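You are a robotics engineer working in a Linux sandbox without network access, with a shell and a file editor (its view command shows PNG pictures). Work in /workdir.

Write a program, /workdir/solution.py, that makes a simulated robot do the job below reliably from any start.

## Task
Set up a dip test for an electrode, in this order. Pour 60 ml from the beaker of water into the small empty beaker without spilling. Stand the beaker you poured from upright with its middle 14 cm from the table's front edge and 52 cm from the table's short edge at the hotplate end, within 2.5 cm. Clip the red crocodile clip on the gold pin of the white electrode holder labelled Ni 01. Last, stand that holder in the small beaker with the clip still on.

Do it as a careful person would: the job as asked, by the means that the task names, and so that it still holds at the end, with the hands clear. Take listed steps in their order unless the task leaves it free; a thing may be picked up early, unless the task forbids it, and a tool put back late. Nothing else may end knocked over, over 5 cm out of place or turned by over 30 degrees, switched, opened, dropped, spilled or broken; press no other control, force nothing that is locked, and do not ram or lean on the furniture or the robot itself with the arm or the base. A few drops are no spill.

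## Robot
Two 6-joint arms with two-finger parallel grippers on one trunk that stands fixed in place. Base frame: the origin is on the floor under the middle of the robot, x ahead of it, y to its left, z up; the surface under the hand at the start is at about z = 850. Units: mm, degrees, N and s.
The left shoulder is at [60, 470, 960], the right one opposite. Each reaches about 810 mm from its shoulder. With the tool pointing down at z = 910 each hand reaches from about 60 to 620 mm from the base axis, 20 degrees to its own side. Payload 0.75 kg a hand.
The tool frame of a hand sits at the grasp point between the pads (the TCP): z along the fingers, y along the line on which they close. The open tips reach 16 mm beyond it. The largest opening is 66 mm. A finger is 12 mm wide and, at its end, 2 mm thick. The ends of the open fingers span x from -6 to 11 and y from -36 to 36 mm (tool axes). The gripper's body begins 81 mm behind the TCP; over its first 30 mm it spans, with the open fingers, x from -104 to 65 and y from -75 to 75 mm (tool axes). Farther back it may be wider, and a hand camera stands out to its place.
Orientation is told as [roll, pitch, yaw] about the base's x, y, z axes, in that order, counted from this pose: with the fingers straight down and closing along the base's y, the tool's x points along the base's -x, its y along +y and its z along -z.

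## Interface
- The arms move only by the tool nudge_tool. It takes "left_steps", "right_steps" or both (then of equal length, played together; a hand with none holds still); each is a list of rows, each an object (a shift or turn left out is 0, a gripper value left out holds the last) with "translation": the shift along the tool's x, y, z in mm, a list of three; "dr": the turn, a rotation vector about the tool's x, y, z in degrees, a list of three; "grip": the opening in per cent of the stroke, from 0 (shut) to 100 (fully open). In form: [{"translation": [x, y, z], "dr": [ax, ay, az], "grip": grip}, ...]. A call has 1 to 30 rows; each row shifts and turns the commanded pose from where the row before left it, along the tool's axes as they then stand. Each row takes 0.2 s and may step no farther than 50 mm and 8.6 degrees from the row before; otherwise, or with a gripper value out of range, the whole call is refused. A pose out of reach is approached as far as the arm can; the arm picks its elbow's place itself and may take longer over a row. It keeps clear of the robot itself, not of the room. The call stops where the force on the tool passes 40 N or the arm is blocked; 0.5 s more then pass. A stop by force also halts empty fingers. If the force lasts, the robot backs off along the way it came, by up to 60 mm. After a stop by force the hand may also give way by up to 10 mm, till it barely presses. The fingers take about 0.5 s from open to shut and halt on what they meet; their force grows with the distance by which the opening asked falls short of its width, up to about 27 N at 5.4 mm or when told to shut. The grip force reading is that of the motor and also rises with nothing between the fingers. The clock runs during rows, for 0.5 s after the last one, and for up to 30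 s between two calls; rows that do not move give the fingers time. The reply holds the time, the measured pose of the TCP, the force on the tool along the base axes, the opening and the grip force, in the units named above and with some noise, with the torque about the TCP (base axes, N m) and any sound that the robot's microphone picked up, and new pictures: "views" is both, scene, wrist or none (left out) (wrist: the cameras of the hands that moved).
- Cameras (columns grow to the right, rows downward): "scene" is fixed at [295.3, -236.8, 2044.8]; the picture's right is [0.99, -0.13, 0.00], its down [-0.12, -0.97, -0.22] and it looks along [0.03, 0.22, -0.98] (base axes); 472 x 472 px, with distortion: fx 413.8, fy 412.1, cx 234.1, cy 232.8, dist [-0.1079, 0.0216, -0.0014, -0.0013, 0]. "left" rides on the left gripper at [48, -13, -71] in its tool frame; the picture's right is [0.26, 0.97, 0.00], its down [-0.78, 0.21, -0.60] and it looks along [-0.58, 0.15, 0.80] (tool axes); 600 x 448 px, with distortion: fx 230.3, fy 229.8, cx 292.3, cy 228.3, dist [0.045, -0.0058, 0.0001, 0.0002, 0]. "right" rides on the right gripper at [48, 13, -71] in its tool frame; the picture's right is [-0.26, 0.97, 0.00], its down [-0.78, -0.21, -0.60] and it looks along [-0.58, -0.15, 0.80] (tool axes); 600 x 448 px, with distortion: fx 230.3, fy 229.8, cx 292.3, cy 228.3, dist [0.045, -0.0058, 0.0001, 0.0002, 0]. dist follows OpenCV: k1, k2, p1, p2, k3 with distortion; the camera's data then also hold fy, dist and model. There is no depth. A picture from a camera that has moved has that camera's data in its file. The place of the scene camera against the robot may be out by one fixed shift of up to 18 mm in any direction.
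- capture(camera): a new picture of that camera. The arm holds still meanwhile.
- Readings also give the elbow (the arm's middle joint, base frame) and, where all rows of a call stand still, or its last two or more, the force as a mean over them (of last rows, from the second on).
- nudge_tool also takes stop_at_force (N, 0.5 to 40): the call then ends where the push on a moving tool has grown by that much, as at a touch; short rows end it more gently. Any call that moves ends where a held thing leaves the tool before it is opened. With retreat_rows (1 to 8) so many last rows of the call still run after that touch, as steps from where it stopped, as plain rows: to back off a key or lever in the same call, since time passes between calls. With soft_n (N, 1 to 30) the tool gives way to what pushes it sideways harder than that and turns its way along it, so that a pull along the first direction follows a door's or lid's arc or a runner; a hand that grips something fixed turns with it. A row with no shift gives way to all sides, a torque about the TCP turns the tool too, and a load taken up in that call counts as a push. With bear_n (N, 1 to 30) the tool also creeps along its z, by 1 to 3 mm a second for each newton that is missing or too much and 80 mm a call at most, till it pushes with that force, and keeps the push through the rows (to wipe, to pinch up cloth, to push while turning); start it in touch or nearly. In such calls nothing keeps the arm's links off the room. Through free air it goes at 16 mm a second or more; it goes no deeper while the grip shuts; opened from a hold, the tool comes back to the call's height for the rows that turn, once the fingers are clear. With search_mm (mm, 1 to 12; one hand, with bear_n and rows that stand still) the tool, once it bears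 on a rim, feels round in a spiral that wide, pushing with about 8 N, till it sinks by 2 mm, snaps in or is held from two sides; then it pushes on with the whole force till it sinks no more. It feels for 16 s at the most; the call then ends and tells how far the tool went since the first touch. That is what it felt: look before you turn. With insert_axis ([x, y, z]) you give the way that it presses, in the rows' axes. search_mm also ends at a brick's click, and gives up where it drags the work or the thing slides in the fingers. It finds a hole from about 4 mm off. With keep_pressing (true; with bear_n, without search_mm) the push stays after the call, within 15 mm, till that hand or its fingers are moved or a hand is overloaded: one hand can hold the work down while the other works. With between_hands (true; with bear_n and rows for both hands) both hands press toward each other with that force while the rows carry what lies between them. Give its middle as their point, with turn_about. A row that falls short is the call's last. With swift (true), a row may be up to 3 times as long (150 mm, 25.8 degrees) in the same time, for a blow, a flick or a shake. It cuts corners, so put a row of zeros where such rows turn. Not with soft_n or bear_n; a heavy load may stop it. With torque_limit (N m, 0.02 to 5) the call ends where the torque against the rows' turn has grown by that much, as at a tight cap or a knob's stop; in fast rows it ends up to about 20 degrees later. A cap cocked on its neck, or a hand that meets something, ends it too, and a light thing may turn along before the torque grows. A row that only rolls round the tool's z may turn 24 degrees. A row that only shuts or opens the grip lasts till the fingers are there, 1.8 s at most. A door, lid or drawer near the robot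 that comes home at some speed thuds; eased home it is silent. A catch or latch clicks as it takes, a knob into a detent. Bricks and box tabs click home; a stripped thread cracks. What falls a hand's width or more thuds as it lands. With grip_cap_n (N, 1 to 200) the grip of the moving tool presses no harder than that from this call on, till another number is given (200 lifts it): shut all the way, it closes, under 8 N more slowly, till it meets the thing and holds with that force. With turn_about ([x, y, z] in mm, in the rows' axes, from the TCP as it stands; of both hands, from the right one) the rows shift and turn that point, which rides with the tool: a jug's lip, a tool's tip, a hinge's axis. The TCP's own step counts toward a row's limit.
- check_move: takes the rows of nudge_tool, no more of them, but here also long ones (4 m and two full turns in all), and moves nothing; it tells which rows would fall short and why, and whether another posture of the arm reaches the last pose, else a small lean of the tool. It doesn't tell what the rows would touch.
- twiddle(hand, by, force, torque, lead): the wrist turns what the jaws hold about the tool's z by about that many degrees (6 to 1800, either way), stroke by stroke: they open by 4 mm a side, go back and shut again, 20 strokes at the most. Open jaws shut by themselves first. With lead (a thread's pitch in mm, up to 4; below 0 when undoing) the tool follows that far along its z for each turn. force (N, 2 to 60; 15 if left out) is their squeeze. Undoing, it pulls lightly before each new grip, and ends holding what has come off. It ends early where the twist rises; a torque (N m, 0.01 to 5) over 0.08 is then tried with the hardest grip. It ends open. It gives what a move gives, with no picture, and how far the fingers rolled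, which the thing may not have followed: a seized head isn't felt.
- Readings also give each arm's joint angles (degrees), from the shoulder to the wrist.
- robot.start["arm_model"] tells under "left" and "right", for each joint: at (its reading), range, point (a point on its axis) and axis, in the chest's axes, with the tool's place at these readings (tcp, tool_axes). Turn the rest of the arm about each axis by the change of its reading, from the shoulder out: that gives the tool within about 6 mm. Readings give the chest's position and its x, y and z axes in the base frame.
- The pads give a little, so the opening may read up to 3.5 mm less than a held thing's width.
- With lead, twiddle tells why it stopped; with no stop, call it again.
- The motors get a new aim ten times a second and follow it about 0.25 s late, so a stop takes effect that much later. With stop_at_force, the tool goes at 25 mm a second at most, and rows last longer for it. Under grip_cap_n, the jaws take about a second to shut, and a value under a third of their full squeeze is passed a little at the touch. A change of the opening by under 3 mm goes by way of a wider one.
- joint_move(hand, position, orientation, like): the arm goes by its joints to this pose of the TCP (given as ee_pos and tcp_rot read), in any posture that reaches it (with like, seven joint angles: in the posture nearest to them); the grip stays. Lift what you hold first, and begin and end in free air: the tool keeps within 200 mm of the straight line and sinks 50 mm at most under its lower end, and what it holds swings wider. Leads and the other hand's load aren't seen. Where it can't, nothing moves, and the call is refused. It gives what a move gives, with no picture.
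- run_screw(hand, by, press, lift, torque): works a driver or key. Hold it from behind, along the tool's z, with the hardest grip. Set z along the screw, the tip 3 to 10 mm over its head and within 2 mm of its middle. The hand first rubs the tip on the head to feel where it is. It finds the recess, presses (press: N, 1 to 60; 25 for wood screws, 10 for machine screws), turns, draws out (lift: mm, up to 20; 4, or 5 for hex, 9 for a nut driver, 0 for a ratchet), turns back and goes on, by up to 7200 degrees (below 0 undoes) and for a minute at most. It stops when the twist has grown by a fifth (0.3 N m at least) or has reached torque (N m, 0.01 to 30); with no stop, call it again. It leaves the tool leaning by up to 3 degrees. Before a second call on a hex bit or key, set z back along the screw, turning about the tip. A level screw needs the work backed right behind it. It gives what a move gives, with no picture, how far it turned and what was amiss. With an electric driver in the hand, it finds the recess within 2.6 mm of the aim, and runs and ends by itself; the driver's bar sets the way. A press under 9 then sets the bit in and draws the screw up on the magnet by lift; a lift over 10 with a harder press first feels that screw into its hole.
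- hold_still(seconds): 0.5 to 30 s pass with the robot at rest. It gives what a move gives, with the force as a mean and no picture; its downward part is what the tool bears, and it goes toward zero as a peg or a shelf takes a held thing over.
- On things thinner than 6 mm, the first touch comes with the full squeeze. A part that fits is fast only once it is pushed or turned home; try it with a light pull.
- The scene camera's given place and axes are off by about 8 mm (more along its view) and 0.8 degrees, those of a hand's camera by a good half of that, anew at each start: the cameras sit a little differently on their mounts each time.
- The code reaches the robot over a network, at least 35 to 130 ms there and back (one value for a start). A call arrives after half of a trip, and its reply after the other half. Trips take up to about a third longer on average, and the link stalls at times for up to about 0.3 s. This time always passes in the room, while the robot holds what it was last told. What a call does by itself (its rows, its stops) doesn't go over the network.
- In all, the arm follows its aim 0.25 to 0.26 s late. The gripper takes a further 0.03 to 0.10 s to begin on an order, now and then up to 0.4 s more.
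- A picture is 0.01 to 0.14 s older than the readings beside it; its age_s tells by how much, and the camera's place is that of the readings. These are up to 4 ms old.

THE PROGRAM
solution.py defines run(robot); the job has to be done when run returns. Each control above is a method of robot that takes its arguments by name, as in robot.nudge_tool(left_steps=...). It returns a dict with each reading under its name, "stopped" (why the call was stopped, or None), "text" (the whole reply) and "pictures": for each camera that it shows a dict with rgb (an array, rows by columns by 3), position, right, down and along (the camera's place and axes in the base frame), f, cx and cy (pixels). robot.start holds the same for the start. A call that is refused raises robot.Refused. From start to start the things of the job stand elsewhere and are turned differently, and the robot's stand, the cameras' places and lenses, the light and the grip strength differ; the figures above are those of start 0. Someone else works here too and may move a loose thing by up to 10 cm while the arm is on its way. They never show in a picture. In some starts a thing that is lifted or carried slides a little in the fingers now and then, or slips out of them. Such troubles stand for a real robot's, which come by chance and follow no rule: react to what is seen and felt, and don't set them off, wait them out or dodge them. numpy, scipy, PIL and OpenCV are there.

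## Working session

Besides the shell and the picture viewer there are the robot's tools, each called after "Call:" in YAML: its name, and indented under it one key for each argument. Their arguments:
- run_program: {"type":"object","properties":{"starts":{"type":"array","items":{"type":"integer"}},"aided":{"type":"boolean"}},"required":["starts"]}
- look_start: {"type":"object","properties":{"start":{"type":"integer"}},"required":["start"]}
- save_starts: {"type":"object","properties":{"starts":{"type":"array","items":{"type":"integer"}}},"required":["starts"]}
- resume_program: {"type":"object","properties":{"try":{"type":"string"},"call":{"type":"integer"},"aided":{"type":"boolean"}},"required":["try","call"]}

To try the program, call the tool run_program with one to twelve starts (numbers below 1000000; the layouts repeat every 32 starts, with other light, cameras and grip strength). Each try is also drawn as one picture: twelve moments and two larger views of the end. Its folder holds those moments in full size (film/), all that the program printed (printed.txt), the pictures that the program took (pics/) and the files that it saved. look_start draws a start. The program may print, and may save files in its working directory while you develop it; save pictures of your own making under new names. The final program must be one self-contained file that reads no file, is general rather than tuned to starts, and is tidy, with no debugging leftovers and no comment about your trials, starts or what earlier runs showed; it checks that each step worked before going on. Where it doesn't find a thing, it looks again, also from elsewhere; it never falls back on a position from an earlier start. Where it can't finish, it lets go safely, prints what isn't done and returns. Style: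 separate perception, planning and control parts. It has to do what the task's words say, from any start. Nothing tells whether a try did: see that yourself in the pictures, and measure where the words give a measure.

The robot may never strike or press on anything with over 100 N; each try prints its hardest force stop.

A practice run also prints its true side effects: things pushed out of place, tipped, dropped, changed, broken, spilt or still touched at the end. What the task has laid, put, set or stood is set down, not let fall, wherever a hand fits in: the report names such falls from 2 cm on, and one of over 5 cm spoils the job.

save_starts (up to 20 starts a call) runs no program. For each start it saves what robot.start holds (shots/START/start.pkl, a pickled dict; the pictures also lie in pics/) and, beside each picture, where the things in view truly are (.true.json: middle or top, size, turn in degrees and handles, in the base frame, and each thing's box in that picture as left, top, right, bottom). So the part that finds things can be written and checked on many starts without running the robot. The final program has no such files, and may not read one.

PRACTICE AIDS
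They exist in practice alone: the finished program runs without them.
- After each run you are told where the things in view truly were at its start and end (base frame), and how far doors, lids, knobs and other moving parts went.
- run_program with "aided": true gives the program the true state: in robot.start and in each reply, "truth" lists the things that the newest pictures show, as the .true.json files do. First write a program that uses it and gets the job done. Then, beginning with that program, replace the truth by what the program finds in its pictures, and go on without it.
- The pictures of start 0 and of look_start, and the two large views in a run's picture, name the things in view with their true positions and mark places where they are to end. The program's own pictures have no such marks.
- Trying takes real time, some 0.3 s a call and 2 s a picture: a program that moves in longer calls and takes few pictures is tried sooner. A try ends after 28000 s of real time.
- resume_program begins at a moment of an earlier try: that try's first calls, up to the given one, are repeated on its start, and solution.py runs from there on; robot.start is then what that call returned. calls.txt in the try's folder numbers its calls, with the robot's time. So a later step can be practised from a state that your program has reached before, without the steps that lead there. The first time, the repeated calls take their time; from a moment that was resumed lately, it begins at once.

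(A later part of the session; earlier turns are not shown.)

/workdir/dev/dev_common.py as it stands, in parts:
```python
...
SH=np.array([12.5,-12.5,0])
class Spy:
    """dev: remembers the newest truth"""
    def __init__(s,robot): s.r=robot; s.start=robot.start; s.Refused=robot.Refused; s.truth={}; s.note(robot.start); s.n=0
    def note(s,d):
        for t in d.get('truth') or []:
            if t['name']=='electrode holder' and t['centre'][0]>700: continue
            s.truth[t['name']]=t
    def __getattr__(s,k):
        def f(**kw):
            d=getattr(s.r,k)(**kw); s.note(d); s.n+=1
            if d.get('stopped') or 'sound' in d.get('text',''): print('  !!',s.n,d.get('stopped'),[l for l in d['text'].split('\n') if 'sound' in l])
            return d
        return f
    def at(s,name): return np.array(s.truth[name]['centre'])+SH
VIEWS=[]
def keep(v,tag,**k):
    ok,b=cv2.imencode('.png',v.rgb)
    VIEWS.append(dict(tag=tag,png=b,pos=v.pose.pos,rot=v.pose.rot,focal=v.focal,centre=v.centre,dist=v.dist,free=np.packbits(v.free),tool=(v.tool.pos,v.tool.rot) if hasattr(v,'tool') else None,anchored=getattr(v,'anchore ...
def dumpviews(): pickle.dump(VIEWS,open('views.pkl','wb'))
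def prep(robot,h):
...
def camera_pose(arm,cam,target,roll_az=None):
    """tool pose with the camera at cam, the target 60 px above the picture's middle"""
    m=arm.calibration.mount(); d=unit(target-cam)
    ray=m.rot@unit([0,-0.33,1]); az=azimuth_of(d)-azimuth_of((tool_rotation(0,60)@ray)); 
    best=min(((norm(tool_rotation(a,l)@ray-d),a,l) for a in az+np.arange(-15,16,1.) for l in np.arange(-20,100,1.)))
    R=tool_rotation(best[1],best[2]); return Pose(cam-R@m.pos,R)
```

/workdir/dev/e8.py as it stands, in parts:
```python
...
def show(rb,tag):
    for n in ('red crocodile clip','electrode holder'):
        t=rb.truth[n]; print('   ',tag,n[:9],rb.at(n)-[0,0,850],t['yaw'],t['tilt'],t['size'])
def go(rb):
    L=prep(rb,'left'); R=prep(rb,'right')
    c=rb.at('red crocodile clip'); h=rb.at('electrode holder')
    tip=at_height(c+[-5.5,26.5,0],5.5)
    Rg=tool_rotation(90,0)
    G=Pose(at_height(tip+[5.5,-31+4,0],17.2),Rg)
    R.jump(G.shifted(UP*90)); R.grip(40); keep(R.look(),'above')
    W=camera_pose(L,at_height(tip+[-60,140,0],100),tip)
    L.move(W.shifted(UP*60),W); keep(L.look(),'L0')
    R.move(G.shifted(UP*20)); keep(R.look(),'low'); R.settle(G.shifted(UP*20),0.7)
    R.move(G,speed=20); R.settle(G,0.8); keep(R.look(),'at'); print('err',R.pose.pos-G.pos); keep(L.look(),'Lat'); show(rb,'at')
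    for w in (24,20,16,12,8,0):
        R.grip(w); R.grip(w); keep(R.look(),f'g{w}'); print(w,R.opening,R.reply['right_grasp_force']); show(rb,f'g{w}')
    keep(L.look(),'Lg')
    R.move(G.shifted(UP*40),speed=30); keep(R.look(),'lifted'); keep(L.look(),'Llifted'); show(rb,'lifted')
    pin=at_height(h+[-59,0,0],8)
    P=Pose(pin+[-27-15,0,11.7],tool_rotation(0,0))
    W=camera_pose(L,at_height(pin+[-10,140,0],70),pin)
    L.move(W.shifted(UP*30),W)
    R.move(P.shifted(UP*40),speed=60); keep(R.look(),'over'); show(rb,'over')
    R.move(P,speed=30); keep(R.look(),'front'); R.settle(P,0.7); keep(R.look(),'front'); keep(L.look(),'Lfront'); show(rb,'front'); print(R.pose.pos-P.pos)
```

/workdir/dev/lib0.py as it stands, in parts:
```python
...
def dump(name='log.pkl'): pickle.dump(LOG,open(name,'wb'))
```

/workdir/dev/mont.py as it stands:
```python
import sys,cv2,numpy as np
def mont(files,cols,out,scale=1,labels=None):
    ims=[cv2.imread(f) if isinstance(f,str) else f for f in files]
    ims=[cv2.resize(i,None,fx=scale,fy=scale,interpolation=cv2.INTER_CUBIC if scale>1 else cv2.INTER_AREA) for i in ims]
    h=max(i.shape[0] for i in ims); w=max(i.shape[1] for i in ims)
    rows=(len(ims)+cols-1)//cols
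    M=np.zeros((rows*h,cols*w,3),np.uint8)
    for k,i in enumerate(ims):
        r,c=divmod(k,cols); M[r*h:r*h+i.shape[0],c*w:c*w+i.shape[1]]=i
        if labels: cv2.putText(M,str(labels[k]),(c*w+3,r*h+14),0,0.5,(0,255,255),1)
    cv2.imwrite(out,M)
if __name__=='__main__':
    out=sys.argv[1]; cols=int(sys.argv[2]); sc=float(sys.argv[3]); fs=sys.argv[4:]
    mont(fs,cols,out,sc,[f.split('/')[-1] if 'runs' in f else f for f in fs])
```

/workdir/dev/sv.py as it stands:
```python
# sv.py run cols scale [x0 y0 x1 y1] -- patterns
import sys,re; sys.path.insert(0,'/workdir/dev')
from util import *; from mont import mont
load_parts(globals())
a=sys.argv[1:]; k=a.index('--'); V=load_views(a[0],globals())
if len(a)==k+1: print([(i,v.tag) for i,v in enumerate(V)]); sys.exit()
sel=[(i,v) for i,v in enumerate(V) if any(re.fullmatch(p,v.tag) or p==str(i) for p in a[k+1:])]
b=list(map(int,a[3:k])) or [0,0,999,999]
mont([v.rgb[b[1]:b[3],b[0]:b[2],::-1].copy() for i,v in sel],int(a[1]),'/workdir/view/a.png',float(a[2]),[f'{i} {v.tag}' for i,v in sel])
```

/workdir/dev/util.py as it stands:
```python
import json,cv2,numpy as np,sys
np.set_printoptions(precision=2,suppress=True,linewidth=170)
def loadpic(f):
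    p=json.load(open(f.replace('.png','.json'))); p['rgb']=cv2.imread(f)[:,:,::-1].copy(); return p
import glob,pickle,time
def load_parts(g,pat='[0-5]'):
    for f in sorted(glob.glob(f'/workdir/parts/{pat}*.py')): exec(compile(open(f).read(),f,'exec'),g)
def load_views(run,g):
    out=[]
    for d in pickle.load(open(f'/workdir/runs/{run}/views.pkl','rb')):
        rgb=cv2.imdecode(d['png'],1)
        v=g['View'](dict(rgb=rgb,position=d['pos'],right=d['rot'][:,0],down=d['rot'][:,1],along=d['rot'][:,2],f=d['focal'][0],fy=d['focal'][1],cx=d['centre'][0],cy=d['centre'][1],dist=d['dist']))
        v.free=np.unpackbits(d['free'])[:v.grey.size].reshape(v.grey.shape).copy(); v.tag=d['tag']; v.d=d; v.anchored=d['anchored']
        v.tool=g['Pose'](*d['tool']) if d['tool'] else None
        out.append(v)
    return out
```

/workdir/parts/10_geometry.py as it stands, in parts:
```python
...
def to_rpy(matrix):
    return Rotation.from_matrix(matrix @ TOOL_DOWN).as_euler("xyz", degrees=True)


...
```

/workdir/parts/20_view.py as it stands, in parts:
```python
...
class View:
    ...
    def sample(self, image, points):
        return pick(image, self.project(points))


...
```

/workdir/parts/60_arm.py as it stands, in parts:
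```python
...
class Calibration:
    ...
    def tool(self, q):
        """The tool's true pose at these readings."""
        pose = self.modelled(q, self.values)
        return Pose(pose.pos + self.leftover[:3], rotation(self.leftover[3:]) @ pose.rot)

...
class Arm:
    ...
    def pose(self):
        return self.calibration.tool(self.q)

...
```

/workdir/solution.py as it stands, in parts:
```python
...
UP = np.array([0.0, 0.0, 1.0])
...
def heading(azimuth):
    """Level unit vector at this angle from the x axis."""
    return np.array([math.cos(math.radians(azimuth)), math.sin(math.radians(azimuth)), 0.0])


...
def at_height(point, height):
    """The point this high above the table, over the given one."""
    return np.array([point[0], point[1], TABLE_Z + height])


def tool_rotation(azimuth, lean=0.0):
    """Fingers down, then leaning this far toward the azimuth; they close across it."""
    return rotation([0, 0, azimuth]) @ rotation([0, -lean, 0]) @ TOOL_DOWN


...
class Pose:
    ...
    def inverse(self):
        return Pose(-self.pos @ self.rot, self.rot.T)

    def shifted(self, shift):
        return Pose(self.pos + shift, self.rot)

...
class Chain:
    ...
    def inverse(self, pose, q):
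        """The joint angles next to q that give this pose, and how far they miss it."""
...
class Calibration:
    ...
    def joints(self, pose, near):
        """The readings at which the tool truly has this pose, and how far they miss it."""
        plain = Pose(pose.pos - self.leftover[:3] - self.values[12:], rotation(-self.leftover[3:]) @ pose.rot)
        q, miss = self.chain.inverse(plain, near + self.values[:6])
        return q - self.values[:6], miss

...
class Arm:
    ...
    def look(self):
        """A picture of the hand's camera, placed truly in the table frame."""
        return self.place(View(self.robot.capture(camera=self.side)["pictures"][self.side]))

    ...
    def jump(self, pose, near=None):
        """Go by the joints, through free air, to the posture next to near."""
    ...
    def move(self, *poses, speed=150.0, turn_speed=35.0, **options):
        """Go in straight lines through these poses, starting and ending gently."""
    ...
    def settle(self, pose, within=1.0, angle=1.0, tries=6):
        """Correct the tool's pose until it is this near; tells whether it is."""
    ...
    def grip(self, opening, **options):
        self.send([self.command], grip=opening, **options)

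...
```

View /workdir/view/a.png

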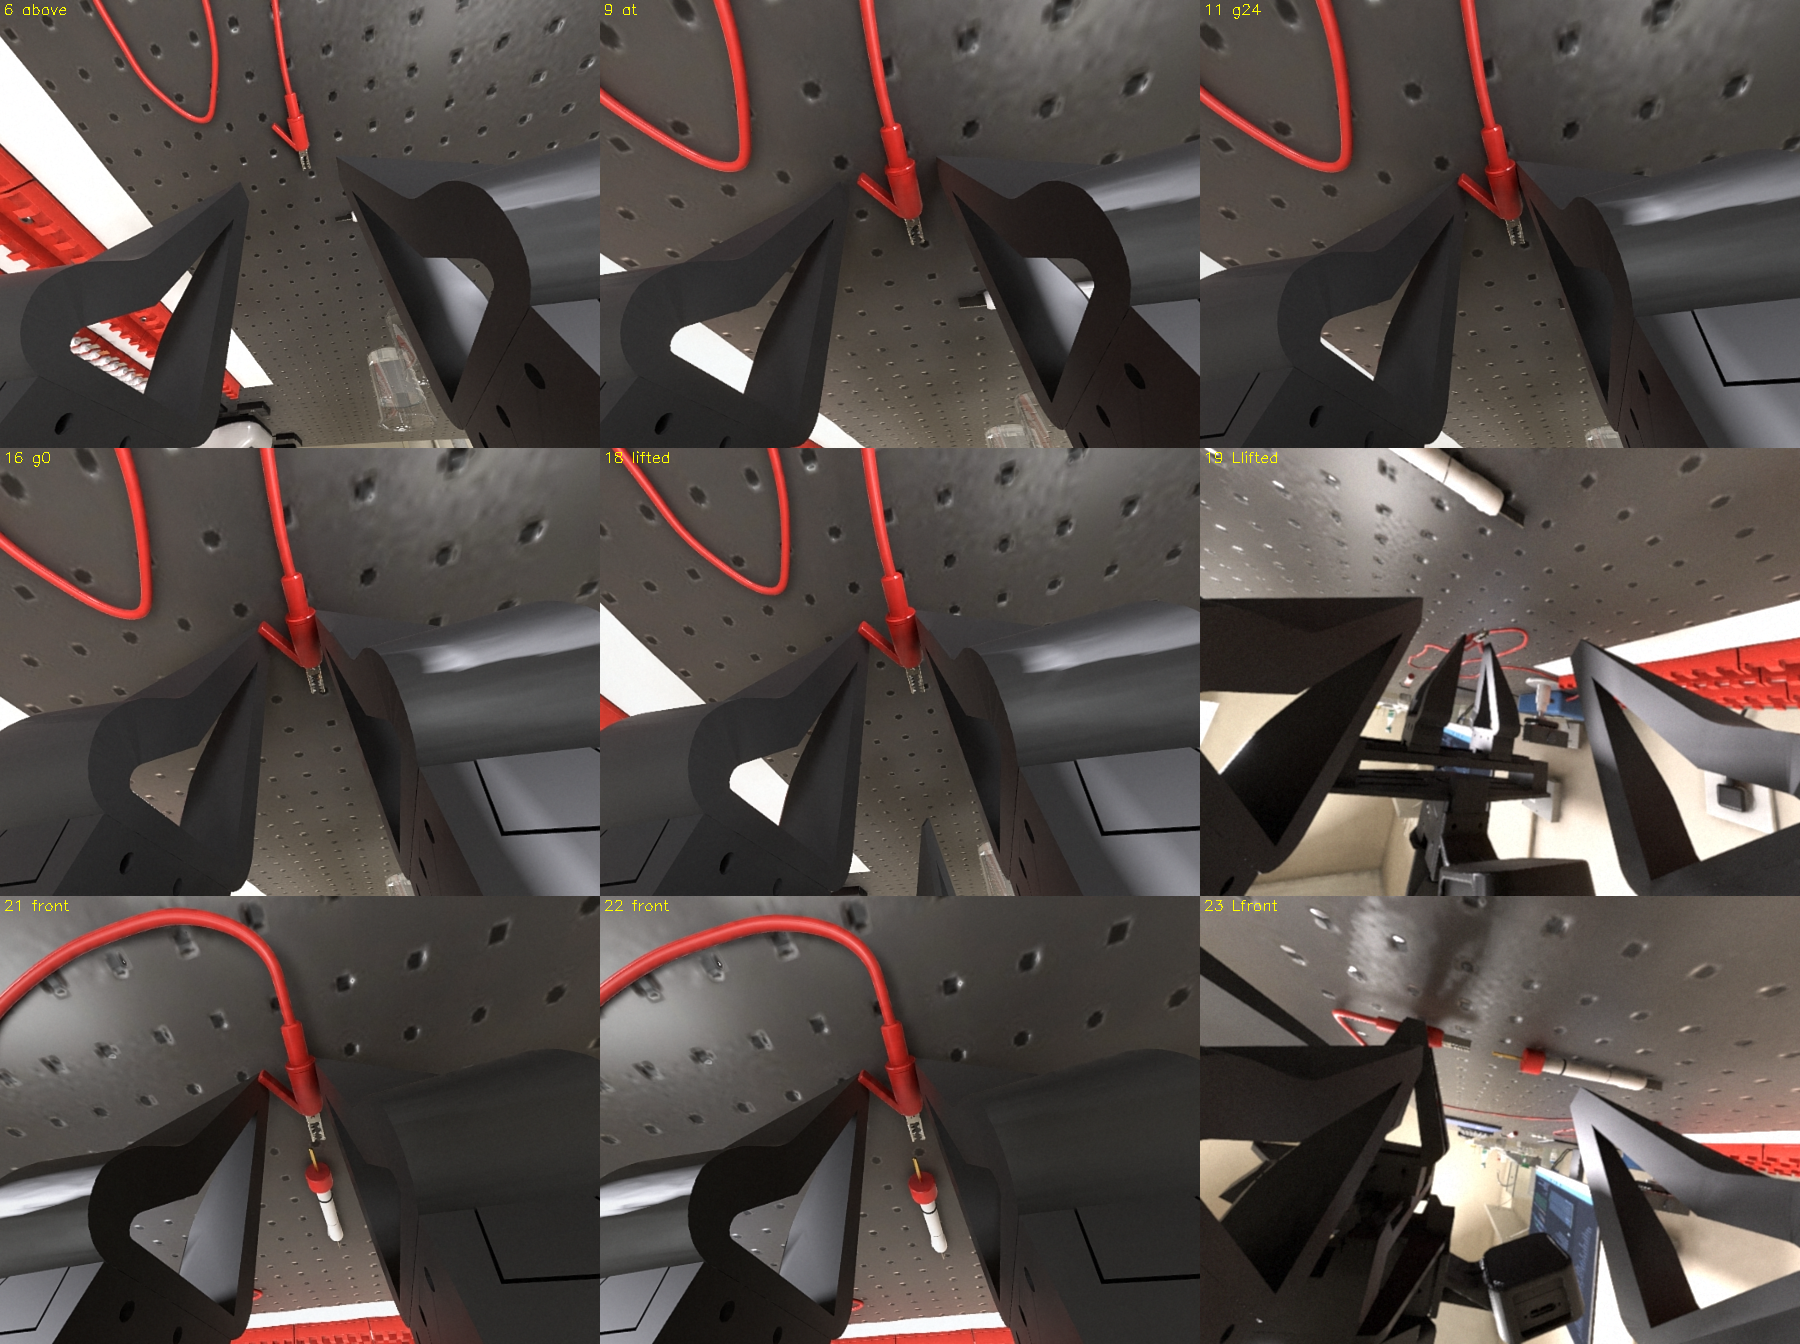

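```bash
cd /workdir; python3 dev/sv.py 012_start9 3 4 230 110 380 270 -- at g24 g0 lifted 22; cp view/a.png view/b.png; python3 dev/sv.py 012_start9 1 5 120 90 380 200 -- Lfront; python3 dev/mont.py view/c.png 1 1 view/b.png view/a.png
```

```text
(no output)
```

View /workdir/view/c.png

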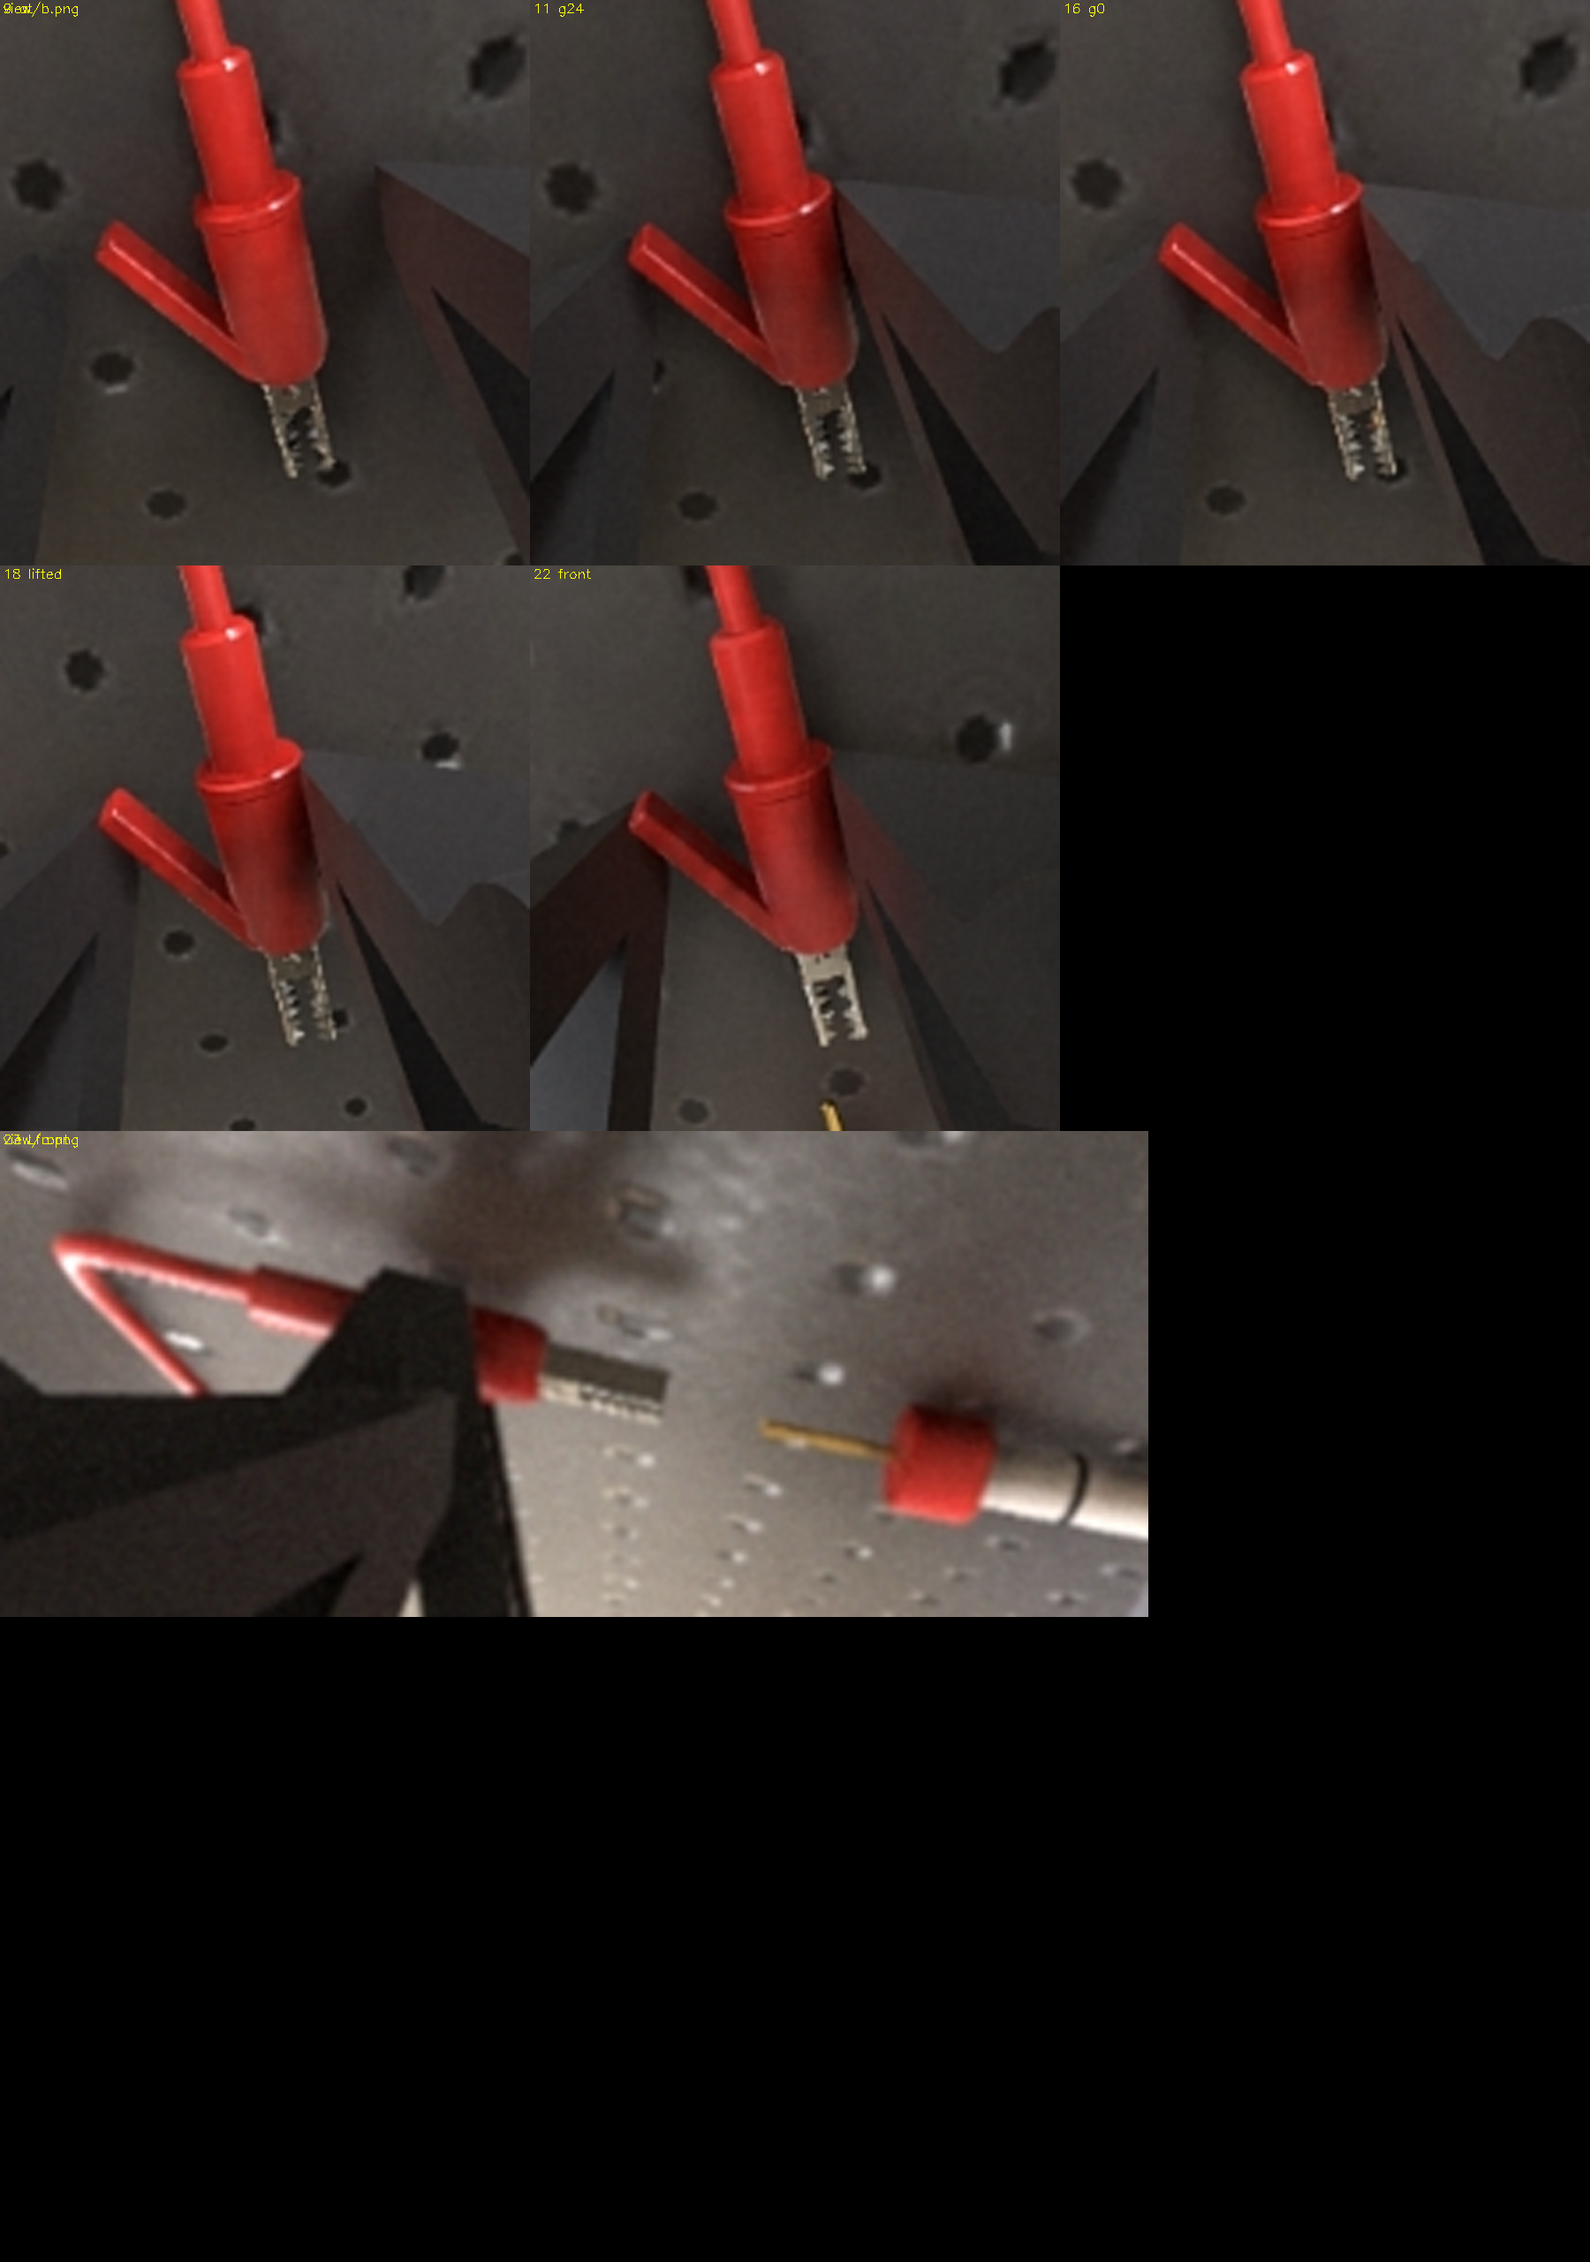

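```bash
cd /workdir; cat >> dev/util.py <<'E'
def top(v,c,half,step,h,tick=5):
    ticks=np.arange(-half,half+step/2,step); x,y=np.meshgrid(c[0]+ticks,c[1]+ticks,indexing='ij')
    P=np.stack([x,y,np.full_like(x,850+h)],-1); im=v.sample(v.rgb[:,:,::-1].copy(),P).copy()
    for ax in (0,1):
      for t in np.arange(np.ceil((c[ax]-half)/tick)*tick,c[ax]+half,tick):
        i=int(round((t-c[ax]+half)/step))
        cv2.line(im,*(((0,i),(6,i)) if ax==0 else ((i,0),(i,6))),(0,255,255),1)
        if t%(2*tick)==0: cv2.putText(im,'%d'%t,(8,i+4) if ax==0 else (i-14,18),0,.38,(0,255,255),1)
    return im
E
cat > /tmp/a.py <<'E'
import sys; sys.path.insert(0,'dev')
from util import *; from mont import mont
load_parts(globals()); V=load_views('012_start9',globals())
for i in (9,16,18,22,23): print(i,V[i].tag,V[i].anchored,V[i].tool.pos,to_rpy(V[i].tool.rot),V[i].pose.pos)
mont([top(V[9],[528,-183],35,.1,5.5),top(V[16],[528,-183],35,.1,5.5),top(V[22],[385,-102],35,.1,8.3)],3,'view/a.png',.85)
E
python3 /tmp/a.py
```

```text
9 at True [ 533.   -183.97  866.16] [ 0.08 -0.14 90.2 ] [ 521.64 -227.42  938.84]
16 g0 True [ 532.52 -184.07  867.57] [-0.12  0.04 90.01] [ 520.76 -227.27  940.34]
18 lifted True [ 532.98 -184.81  902.87] [ 0.24  0.45 90.07] [ 521.72 -227.5   976.02]
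22 front True [ 353.87 -102.72  870.15] [ 0.08 -0.09 -0.19] [310.57 -91.04 942.87]
23 Lfront True [398.45 -48.19 900.06] [  1.65 -48.37 -92.21] [385.09  35.2  915.62]
```

View /workdir/view/a.png

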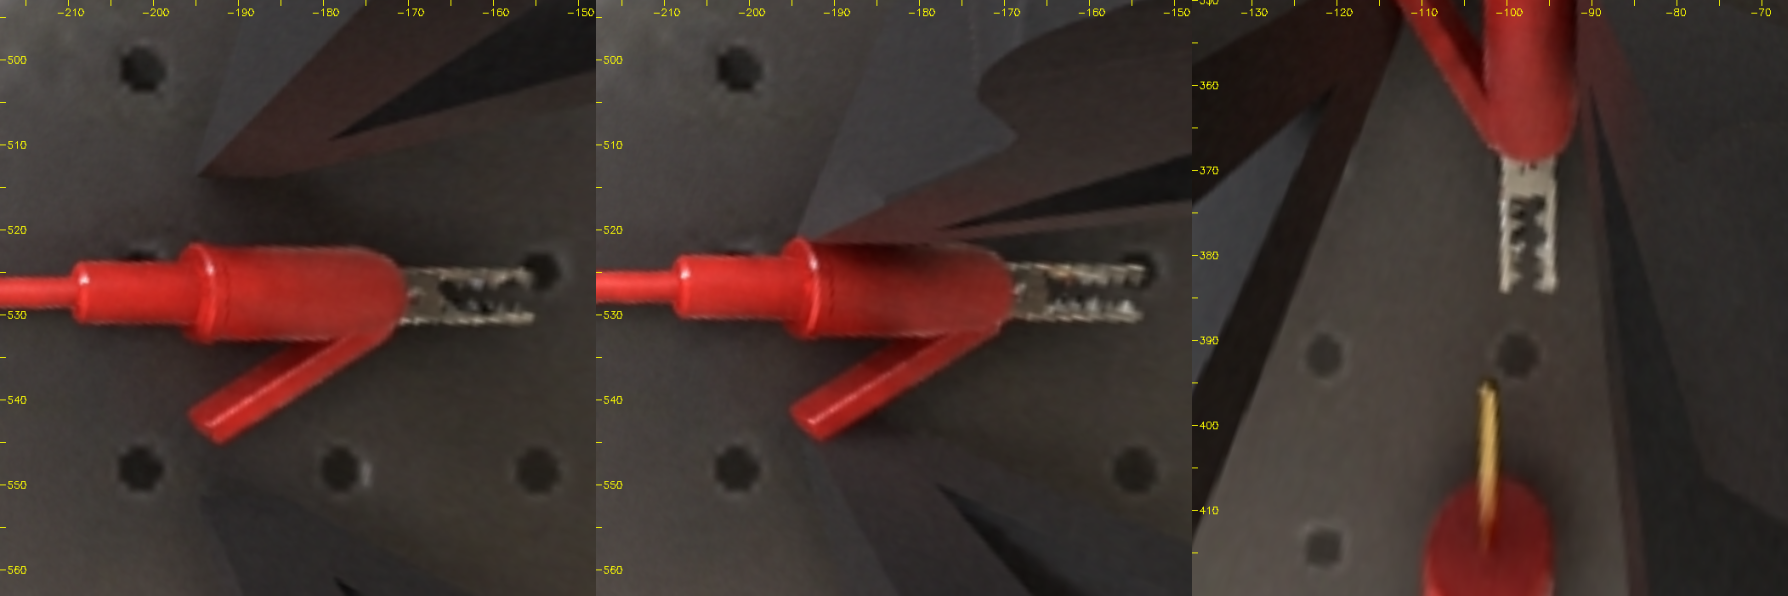

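```bash
cd /workdir; python3 - <<'E'
s=open('dev/dev_common.py').read()
a=s.index('class Spy'); b=s.index('VIEWS=[]')
s=s[:a]+'''def pack(d):
    d=dict(d); d['pictures']={k:dict(p,rgb=cv2.imencode('.png',p['rgb'])[1]) for k,p in (d.get('pictures') or {}).items()}; return d
def unpack(d):
    d=dict(d); d['pictures']={k:dict(p,rgb=cv2.imdecode(p['rgb'],1)) for k,p in d['pictures'].items()}; return d
REC=[]
REPLAY=None
class Spy:
    """dev: remembers the newest truth, records and replays"""
    def __init__(s,robot):
        s.r=robot; s.Refused=robot.Refused; s.truth={}; s.n=0; s.old=[]
        if REPLAY: s.old=pickle.load(open(f'/workdir/runs/{REPLAY[0]}/rec.pkl','rb'))[:REPLAY[1]+1]
        s.start=unpack(s.old[0][1]) if s.old else robot.start
        REC.append(('start',pack(s.start))); s.note(s.start)
    def note(s,d):
        for t in d.get('truth') or []:
            if t['name']=='electrode holder' and t['centre'][0]>700: continue
            s.truth[t['name']]=t
    def __getattr__(s,k):
        def f(**kw):
            s.n+=1
            if s.n<len(s.old):
                assert s.old[s.n][0]==k,(s.n,k,s.old[s.n][0]); d=unpack(s.old[s.n][1])
                if s.n==len(s.old)-1: print('------ live from here')
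            else: d=getattr(s.r,k)(**kw)
            REC.append((k,pack(d))); s.note(d)
            if d.get('stopped') or 'sound' in d.get('text',''): print('  !!',s.n,d.get('stopped'),[l for l in d['text'].split('\\n') if 'sound' in l])
            return d
        return f
    def at(s,name): return np.array(s.truth[name]['centre'])+SH
'''+s[b:]
s=s.replace("def dumpviews(): pickle.dump(VIEWS,open('views.pkl','wb'))","def dumpviews(): pickle.dump(VIEWS,open('views.pkl','wb')); pickle.dump(REC,open('rec.pkl','wb'))")
open('dev/dev_common.py','w').write(s)
s=open('dev/e8.py').read()
s=s.replace("for w in (24,20,16,12,8,0):","for w in (0,):").replace("P=Pose(pin+[-27-15,0,11.7],tool_rotation(0,0))","P=Pose(pin+[-27.5-6,-5.2,10.6],tool_rotation(0,0))").replace("R.settle(P,0.7)","R.settle(P,0.5,tries=10)")
s+='''    print('call',rb.n)
    for k in (4,8,11,14,17,20):
        Q=P.shifted([k,0,0]); R.move(Q,speed=8); keep(R.look(),f'push{k}'); keep(L.look(),f'Lpush{k}'); print(k,R.pose.pos-Q.pos,R.force); show(rb,k)
    R.move(R.pose.shifted(np.array([-10.,0,0])),speed=8); keep(R.look(),'pull'); show(rb,'pull')
    R.grip(40); R.move(R.pose.shifted(UP*50),speed=30); keep(R.look(),'open'); keep(L.look(),'Lopen'); show(rb,'open')
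'''
open('dev/e8.py','w').write(s)
E
cat parts/[0-6]*.py dev/dev_common.py dev/e8.py > solution.py
```

```text
(no output)
```

Call:
run_program:
  starts: [9]
  aided: true

```text
start 9: the program ran to its end; ended at 79 s after 81 calls; force stops 0; side effects: none; picture: runs/013_start9/film.png
truly, at the start (base frame, mm): rinse beaker middle [462.0, 191.0, 892.0], turned 17.0 degrees; small beaker middle [437.0, 84.0, 886.0], turned 169.0 degrees; optical table front edge top [375.0, 80.0, 850.0], turned -90.0 degrees; red crocodile clip middle [521.0, -171.0, 855.0], turned 0.0 degrees; electrode holder middle [441.0, -90.0, 856.0], turned -90.0 degrees
truly, at the end (base frame, mm): rinse beaker middle [462.0, 191.0, 892.0], turned 17.0 degrees; small beaker middle [437.0, 84.0, 886.0], turned 169.0 degrees; red crocodile clip middle [359.0, -95.0, 858.0], turned -89.0 degrees; electrode holder middle [432.0, -89.0, 857.0], turned -89.0 degrees; red lead middle [532.0, -320.0, 852.0]; paper strip middle [698.0, -18.0, 850.0], its own corners [[668.0, 254.0, 850.0], [669.0, -290.0, 850.0], [727.0, -290.0, 850.0], [726.0, 254.0, 850.0]], 100% lying open; paper strip middle [821.0, -30.0, 850.0], its own corners [[795.0, 242.0, 850.0], [794.0, -302.0, 850.0], [848.0, -302.0, 850.0], [849.0, 242.0, 850.0]], 100% lying open
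truly, parts that move: stirring speed knob turns from 0 (shut) to 280 (open) degrees: 0 at the start, 0 to 0 on the way, 0 at the end; heat knob turns from 0 (shut) to 280 (open) degrees: 0 at the start, 0 to 0 on the way, 0 at the end; potentiostat power button slides from 0 (shut) to 2 (open) mm: -0 at the start, -0 to -0 on the way, -0 at the end; potentiostat run button slides from 0 (shut) to 2 (open) mm: -0 at the start, -0 to -0 on the way, -0 at the end
left [-1.  -0.8  0.3  4.  -0.1  1.2 -5.1 -1.9 -1.8  0.2 -0.1 -0.  16.  -7.3 -2.5]
right [  0.2   0.4  -0.2  -0.4   1.7   1.7  -5.   -0.7  -1.7   0.2  -0.1  -0.1  17.7 -11.7   0.4]
err [-0.1  0.2  0.3]
    at red croco [ 533.5 -183.5    5. ] 0.0 90 [23.0, 11.0, 52.0]
    at electrode [ 453.5 -102.5    6. ] -90.0 88 [15.0, 15.0, 118.0]
0 21.2 33.1
    g0 red croco [ 533.5 -183.5    5. ] 0.0 90 [23.0, 11.0, 52.0]
    g0 electrode [ 453.5 -102.5    6. ] -90.0 88 [15.0, 15.0, 118.0]
    lifted red croco [ 532.5 -185.5   42. ] 0.0 90 [23.0, 11.0, 52.0]
    lifted electrode [ 453.5 -102.5    6. ] -90.0 88 [15.0, 15.0, 118.0]
    over red croco [ 363.5 -107.5   52. ] -89.0 90 [23.0, 11.0, 52.0]
    over electrode [ 453.5 -102.5    6. ] -90.0 88 [15.0, 15.0, 118.0]
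    front red croco [ 361.5 -108.5    7. ] -89.0 90 [23.0, 11.0, 52.0]
    front electrode [ 453.5 -102.5    6. ] -90.0 88 [15.0, 15.0, 118.0]
[ 0.1 -0.4 -0.5]
call 57
4 [-0.3 -0.3 -1.2] [-12.3 -14.9  -0.4]
    4 red croco [ 365.5 -108.5    7. ] -90.0 90 [23.0, 11.0, 52.0]
    4 electrode [ 453.5 -102.5    6. ] -90.0 88 [15.0, 15.0, 118.0]
8 [ 0.8  0.2 -1.8] [-4.7 -5.   2.3]
    8 red croco [ 370.5 -107.5    6. ] -90.0 90 [23.0, 11.0, 52.0]
    8 electrode [ 453.5 -102.5    6. ] -90.0 88 [15.0, 15.0, 118.0]
11 [-0.   0.3 -1.3] [-11.  -13.1  -0.6]
    11 red croco [ 372.5 -107.5    7. ] -90.0 90 [23.0, 11.0, 52.0]
    11 electrode [ 453.5 -102.5    6. ] -90.0 88 [15.0, 15.0, 118.0]
14 [-0.3 -0.4 -0.2] [-12.2 -14.7  -0.7]
    14 red croco [ 375.5 -108.5    8. ] -90.0 90 [23.0, 11.0, 52.0]
    14 electrode [ 453.5 -102.5    6. ] -90.0 88 [15.0, 15.0, 118.0]
17 [-0.8  0.2 -0.7] [-12.4 -13.7  -1. ]
    17 red croco [ 377.5 -107.5    7. ] -90.0 90 [23.0, 11.0, 52.0]
    17 electrode [ 453.5 -102.5    6. ] -90.0 88 [15.0, 15.0, 118.0]
20 [-0.8 -0.1 -0.1] [-12.2 -14.   -0.5]
    20 red croco [ 381.5 -108.5    8. ] -90.0 90 [23.0, 11.0, 52.0]
    20 electrode [ 455.5 -101.5    7. ] -90.0 90 [15.0, 15.0, 118.0]
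    pull red croco [ 371.5 -107.5    8. ] -90.0 90 [23.0, 11.0, 52.0]
    pull electrode [ 445.5 -101.5    7. ] -90.0 90 [15.0, 15.0, 118.0]
    open red croco [ 371.5 -107.5    8. ] -89.0 90 [23.0, 11.0, 52.0]
    open electrode [ 444.5 -101.5    7. ] -89.0 90 [15.0, 15.0, 118.0]
```

```bash
cd /workdir; python3 - <<'E'
import pickle
R=pickle.load(open('runs/013_start9/rec.pkl','rb'))
for i in (70,73,76): print(i,R[i][0],[l for l in R[i][1]['text'].split('\n') if not l.startswith(('left','chest'))][:16], list(R[i][1].keys()) if i==70 else '')
E
python3 dev/sv.py 013_start9 4 3 230 110 380 330 -- 'push.*' pull; cp view/a.png view/b.png; python3 dev/sv.py 013_start9 3 3 150 90 350 200 -- 'Lpush.*' Lopen; python3 -c "
import cv2,numpy as np
a,b=cv2.imread('view/b.png'),cv2.imread('view/a.png');cv2.imwrite('view/c.png',cv2.resize(np.vstack([a,b]),None,fx=.75,fy=.75,interpolation=cv2.INTER_AREA))"
```

```text
70 nudge_tool ['t: 69.2', 'right_ee_pos: [362.0, -90.7, 870.0]', 'right_tcp_rot: [1.9, -0.8, 1.4]', 'right_wrist_force: [-12.4, -13.7, -1.0]', 'right_moment: [0.26, -0.15, -0.04]', 'right_grip_width: 21.2', 'right_grasp_force: 33.0', 'right_joint angles: [51.2, 30.3, 0.0, 83.1, 0.7, 64.7, 49.5]', 'right_elbow: [187.0, -311.9, 1189.0]', "right joints allow a turn about the tool's z of: [120.0, -220.0]"] ['stopped', 'text', 't', 'left_ee_pos', 'left_tcp_rot', 'left_wrist_force', 'left_moment', 'left_grip_width', 'left_grasp_force', 'left_joint angles', 'left_elbow', 'right_ee_pos', 'right_tcp_rot', 'right_wrist_force', 'right_moment', 'right_grip_width', 'right_grasp_force', 'right_joint angles', 'right_elbow', "right joints allow a turn about the tool's z of", 'chest position', 'chest axes', 'truth', 'pictures']
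73 nudge_tool ['t: 71.2', 'right_ee_pos: [365.0, -90.8, 870.5]', 'right_tcp_rot: [1.7, -0.6, 1.8]', 'right_wrist_force: [-12.2, -14.0, -0.5]', 'right_moment: [0.09, 0.03, -0.04]', 'right_grip_width: 21.2', 'right_grasp_force: 33.3', 'right_joint angles: [50.9, 30.8, 0.0, 82.2, 0.7, 65.4, 48.8]', 'right_elbow: [189.0, -310.9, 1187.1]', "right joints allow a turn about the tool's z of: [120.0, -220.0]", 'heard: snap'] 
76 nudge_tool ['t: 74.2', 'right_ee_pos: [355.2, -90.5, 870.7]', 'right_tcp_rot: [1.5, -0.7, 1.9]', 'right_wrist_force: [13.2, 14.8, -1.2]', 'right_moment: [-0.18, 0.28, -0.01]', 'right_grip_width: 21.2', 'right_grasp_force: 33.1', 'right_joint angles: [51.9, 29.7, 0.0, 84.0, 0.5, 64.7, 49.8]', 'right_elbow: [183.9, -311.9, 1190.7]', "right joints allow a turn about the tool's z of: [120.0, -220.0]"] 
```

View /workdir/view/c.png

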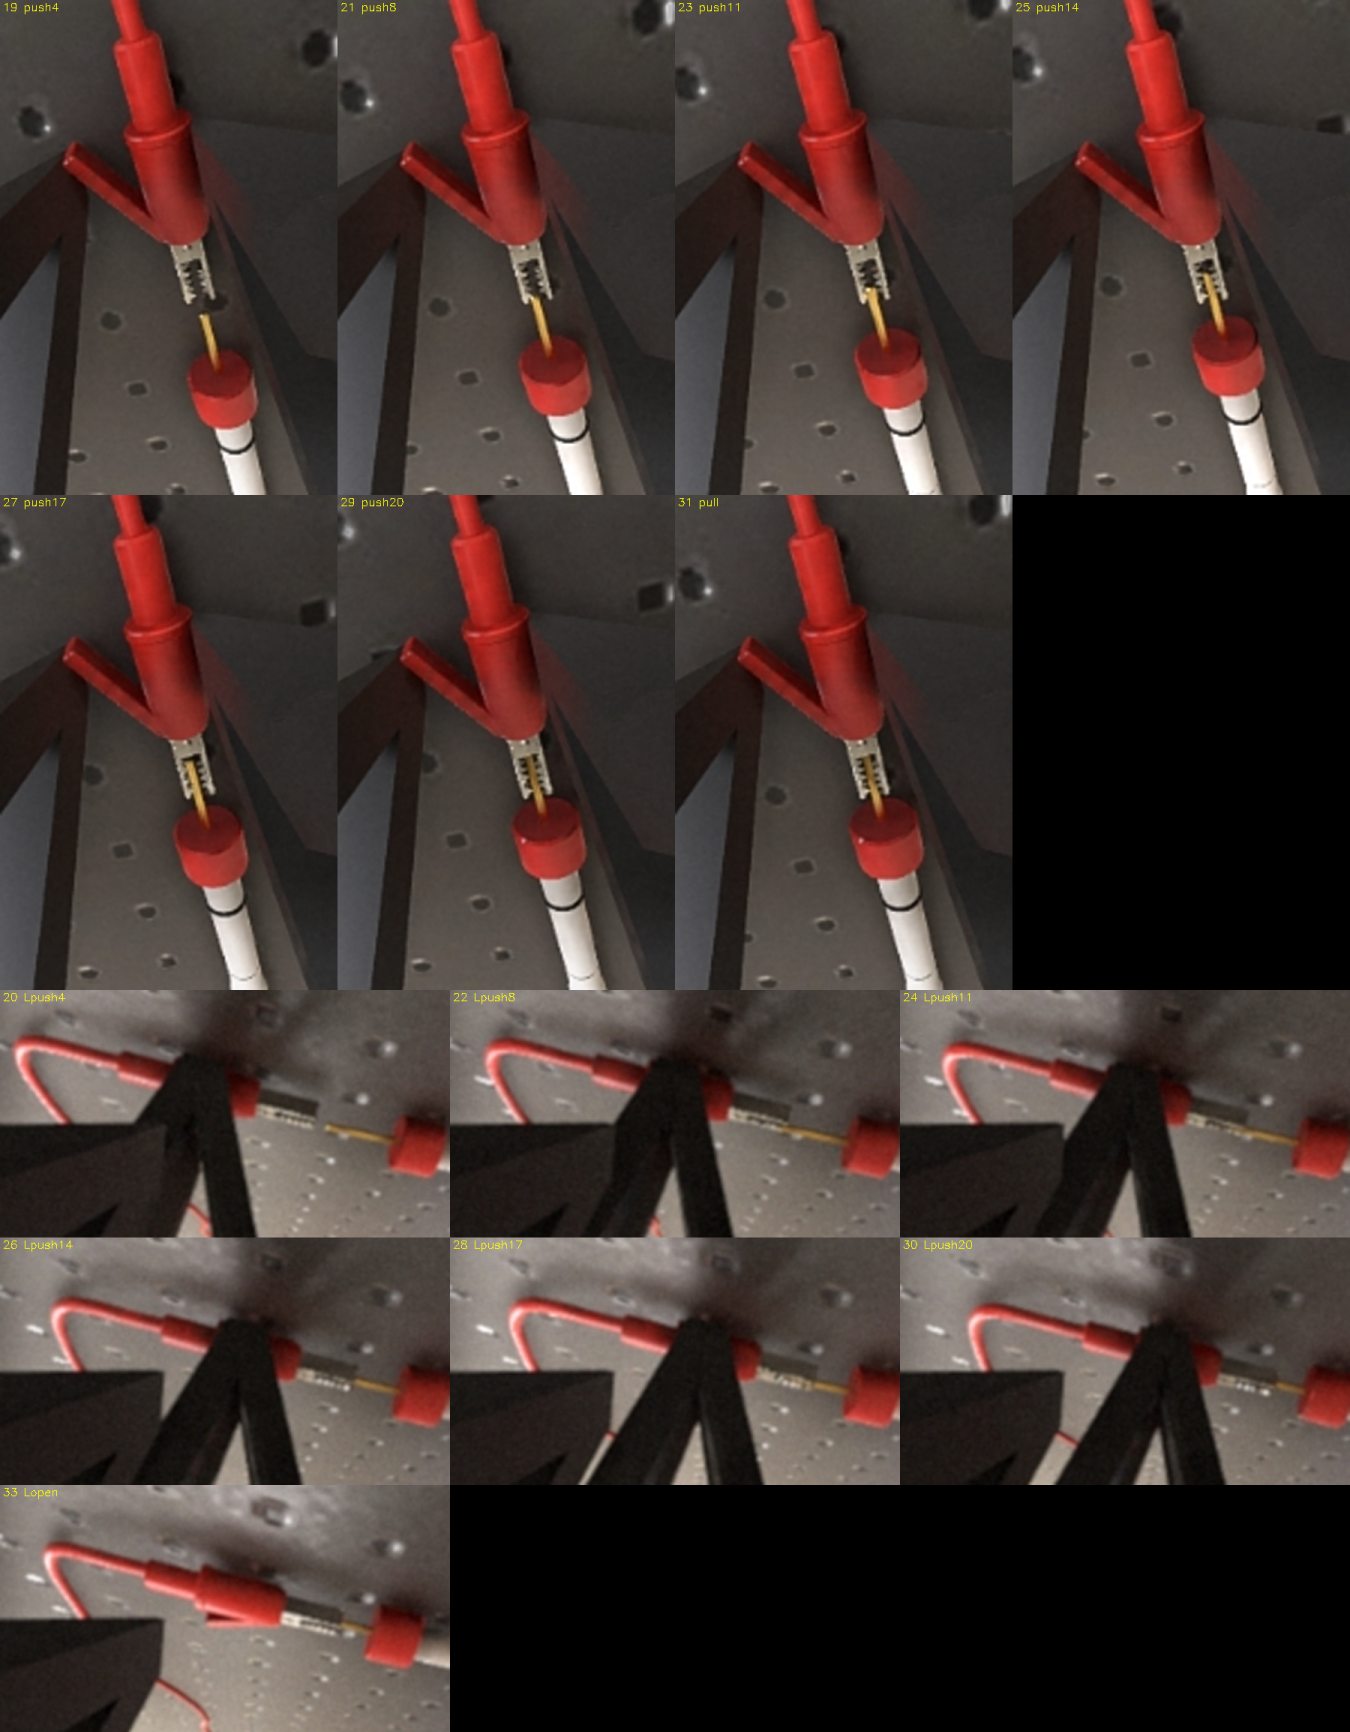

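```bash
cd /workdir; sed -i "s/if d.get('stopped') or 'sound' in d.get('text',''): print('  !!',s.n,d.get('stopped'),.*/if d.get('stopped') or 'heard' in d.get('text',''): print('  !!',s.n,d.get('stopped'),d.get('heard'),[l for l in d['text'].split('\\\\n') if 'heard' in l])/" dev/dev_common.py; grep -n '!!' dev/dev_common.py
cp dev/e8.py dev/e9.py; cat >> dev/e9.py <<'E'
    print('call',rb.n)
    h=rb.at('electrode holder'); s=rb.at('small beaker')
    cap=at_height(h+[-32.5,-0.5,0],7.5); Rg=tool_rotation(181,-33)
    G=Pose(cap-Rg@[4,0,11.8],Rg)
    W=camera_pose(L,at_height([300,260,0],170),at_height([420,0,0],90)); L.move(L.pose.shifted(UP*150),W)
    R.move(R.pose.shifted(UP*60))
    R.jump(G.shifted(UP*80),near=np.array([50,30,80,0,60,-130.])); print(R.q); keep(R.look(),'habove')
    R.move(G.shifted(UP*15)); keep(R.look(),'hlow'); R.settle(G.shifted(UP*15)); R.move(G,speed=20); R.settle(G); keep(R.look(),'hat')
    R.grip(0); R.grip(0); keep(R.look(),'hgrip'); print(R.opening); show(rb,'hgrip')
    H=R.pose.inverse()@Pose(cap+[91.5,0,-2],np.eye(3))
    R.move(R.pose.shifted(UP*110),speed=50); keep(R.look(),'hlift'); keep(L.look(),'Lhlift'); show(rb,'hlift')
    AZ=85; TILT=18
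    Rf=tool_rotation(AZ,57+TILT)
    def at_tip(p): return Pose(p-Rf@H.pos,Rf)
    foot=at_height(s+heading(AZ)*4,3)
    q0=R.q.copy(); q1,m=R.calibration.joints(at_tip(foot+UP*85-heading(AZ)*70),np.array([45,30,80,-60,40,60.])); print(q0,q1,m)
    for k in range(3):
        R.move(*[R.calibration.tool(q0+(q1-q0)*(k+t)/3) for t in np.linspace(0.1,1,10)],speed=80,turn_speed=25); keep(R.look(),f'hturn{k}'); keep(L.look(),f'Lhturn{k}'); show(rb,'turn'); print(R.q)
    R.move(at_tip(foot+UP*85),speed=50); keep(R.look(),'hover'); keep(L.look(),'Lhover'); show(rb,'hover'); s=rb.at('small beaker');foot=at_height(s+heading(AZ)*4,3)
    R.move(at_tip(foot+UP*10),speed=30); keep(R.look(),'hin'); R.move(at_tip(foot),speed=10); R.settle(at_tip(foot)); keep(R.look(),'hin'); keep(L.look(),'Lhin'); show(rb,'in')
    R.grip(22); R.grip(36);  keep(R.look(),'hopen'); keep(L.look(),'Lhopen'); show(rb,'open')
    R.move(R.pose.shifted(-Rf[:,2]*80),speed=30); keep(R.look(),'hback'); keep(L.look(),'Lhback'); show(rb,'back')
    rb.hold_still(seconds=5); keep(L.look(),'Lend'); show(rb,'end')
REPLAY=('013_start9',81)
E
cat parts/[0-6]*.py dev/dev_common.py dev/e9.py > solution.py
```

```text
29:            if d.get('stopped') or 'heard' in d.get('text',''): print('  !!',s.n,d.get('stopped'),d.get('heard'),[l for l in d['text'].split('\n') if 'heard' in l])
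```

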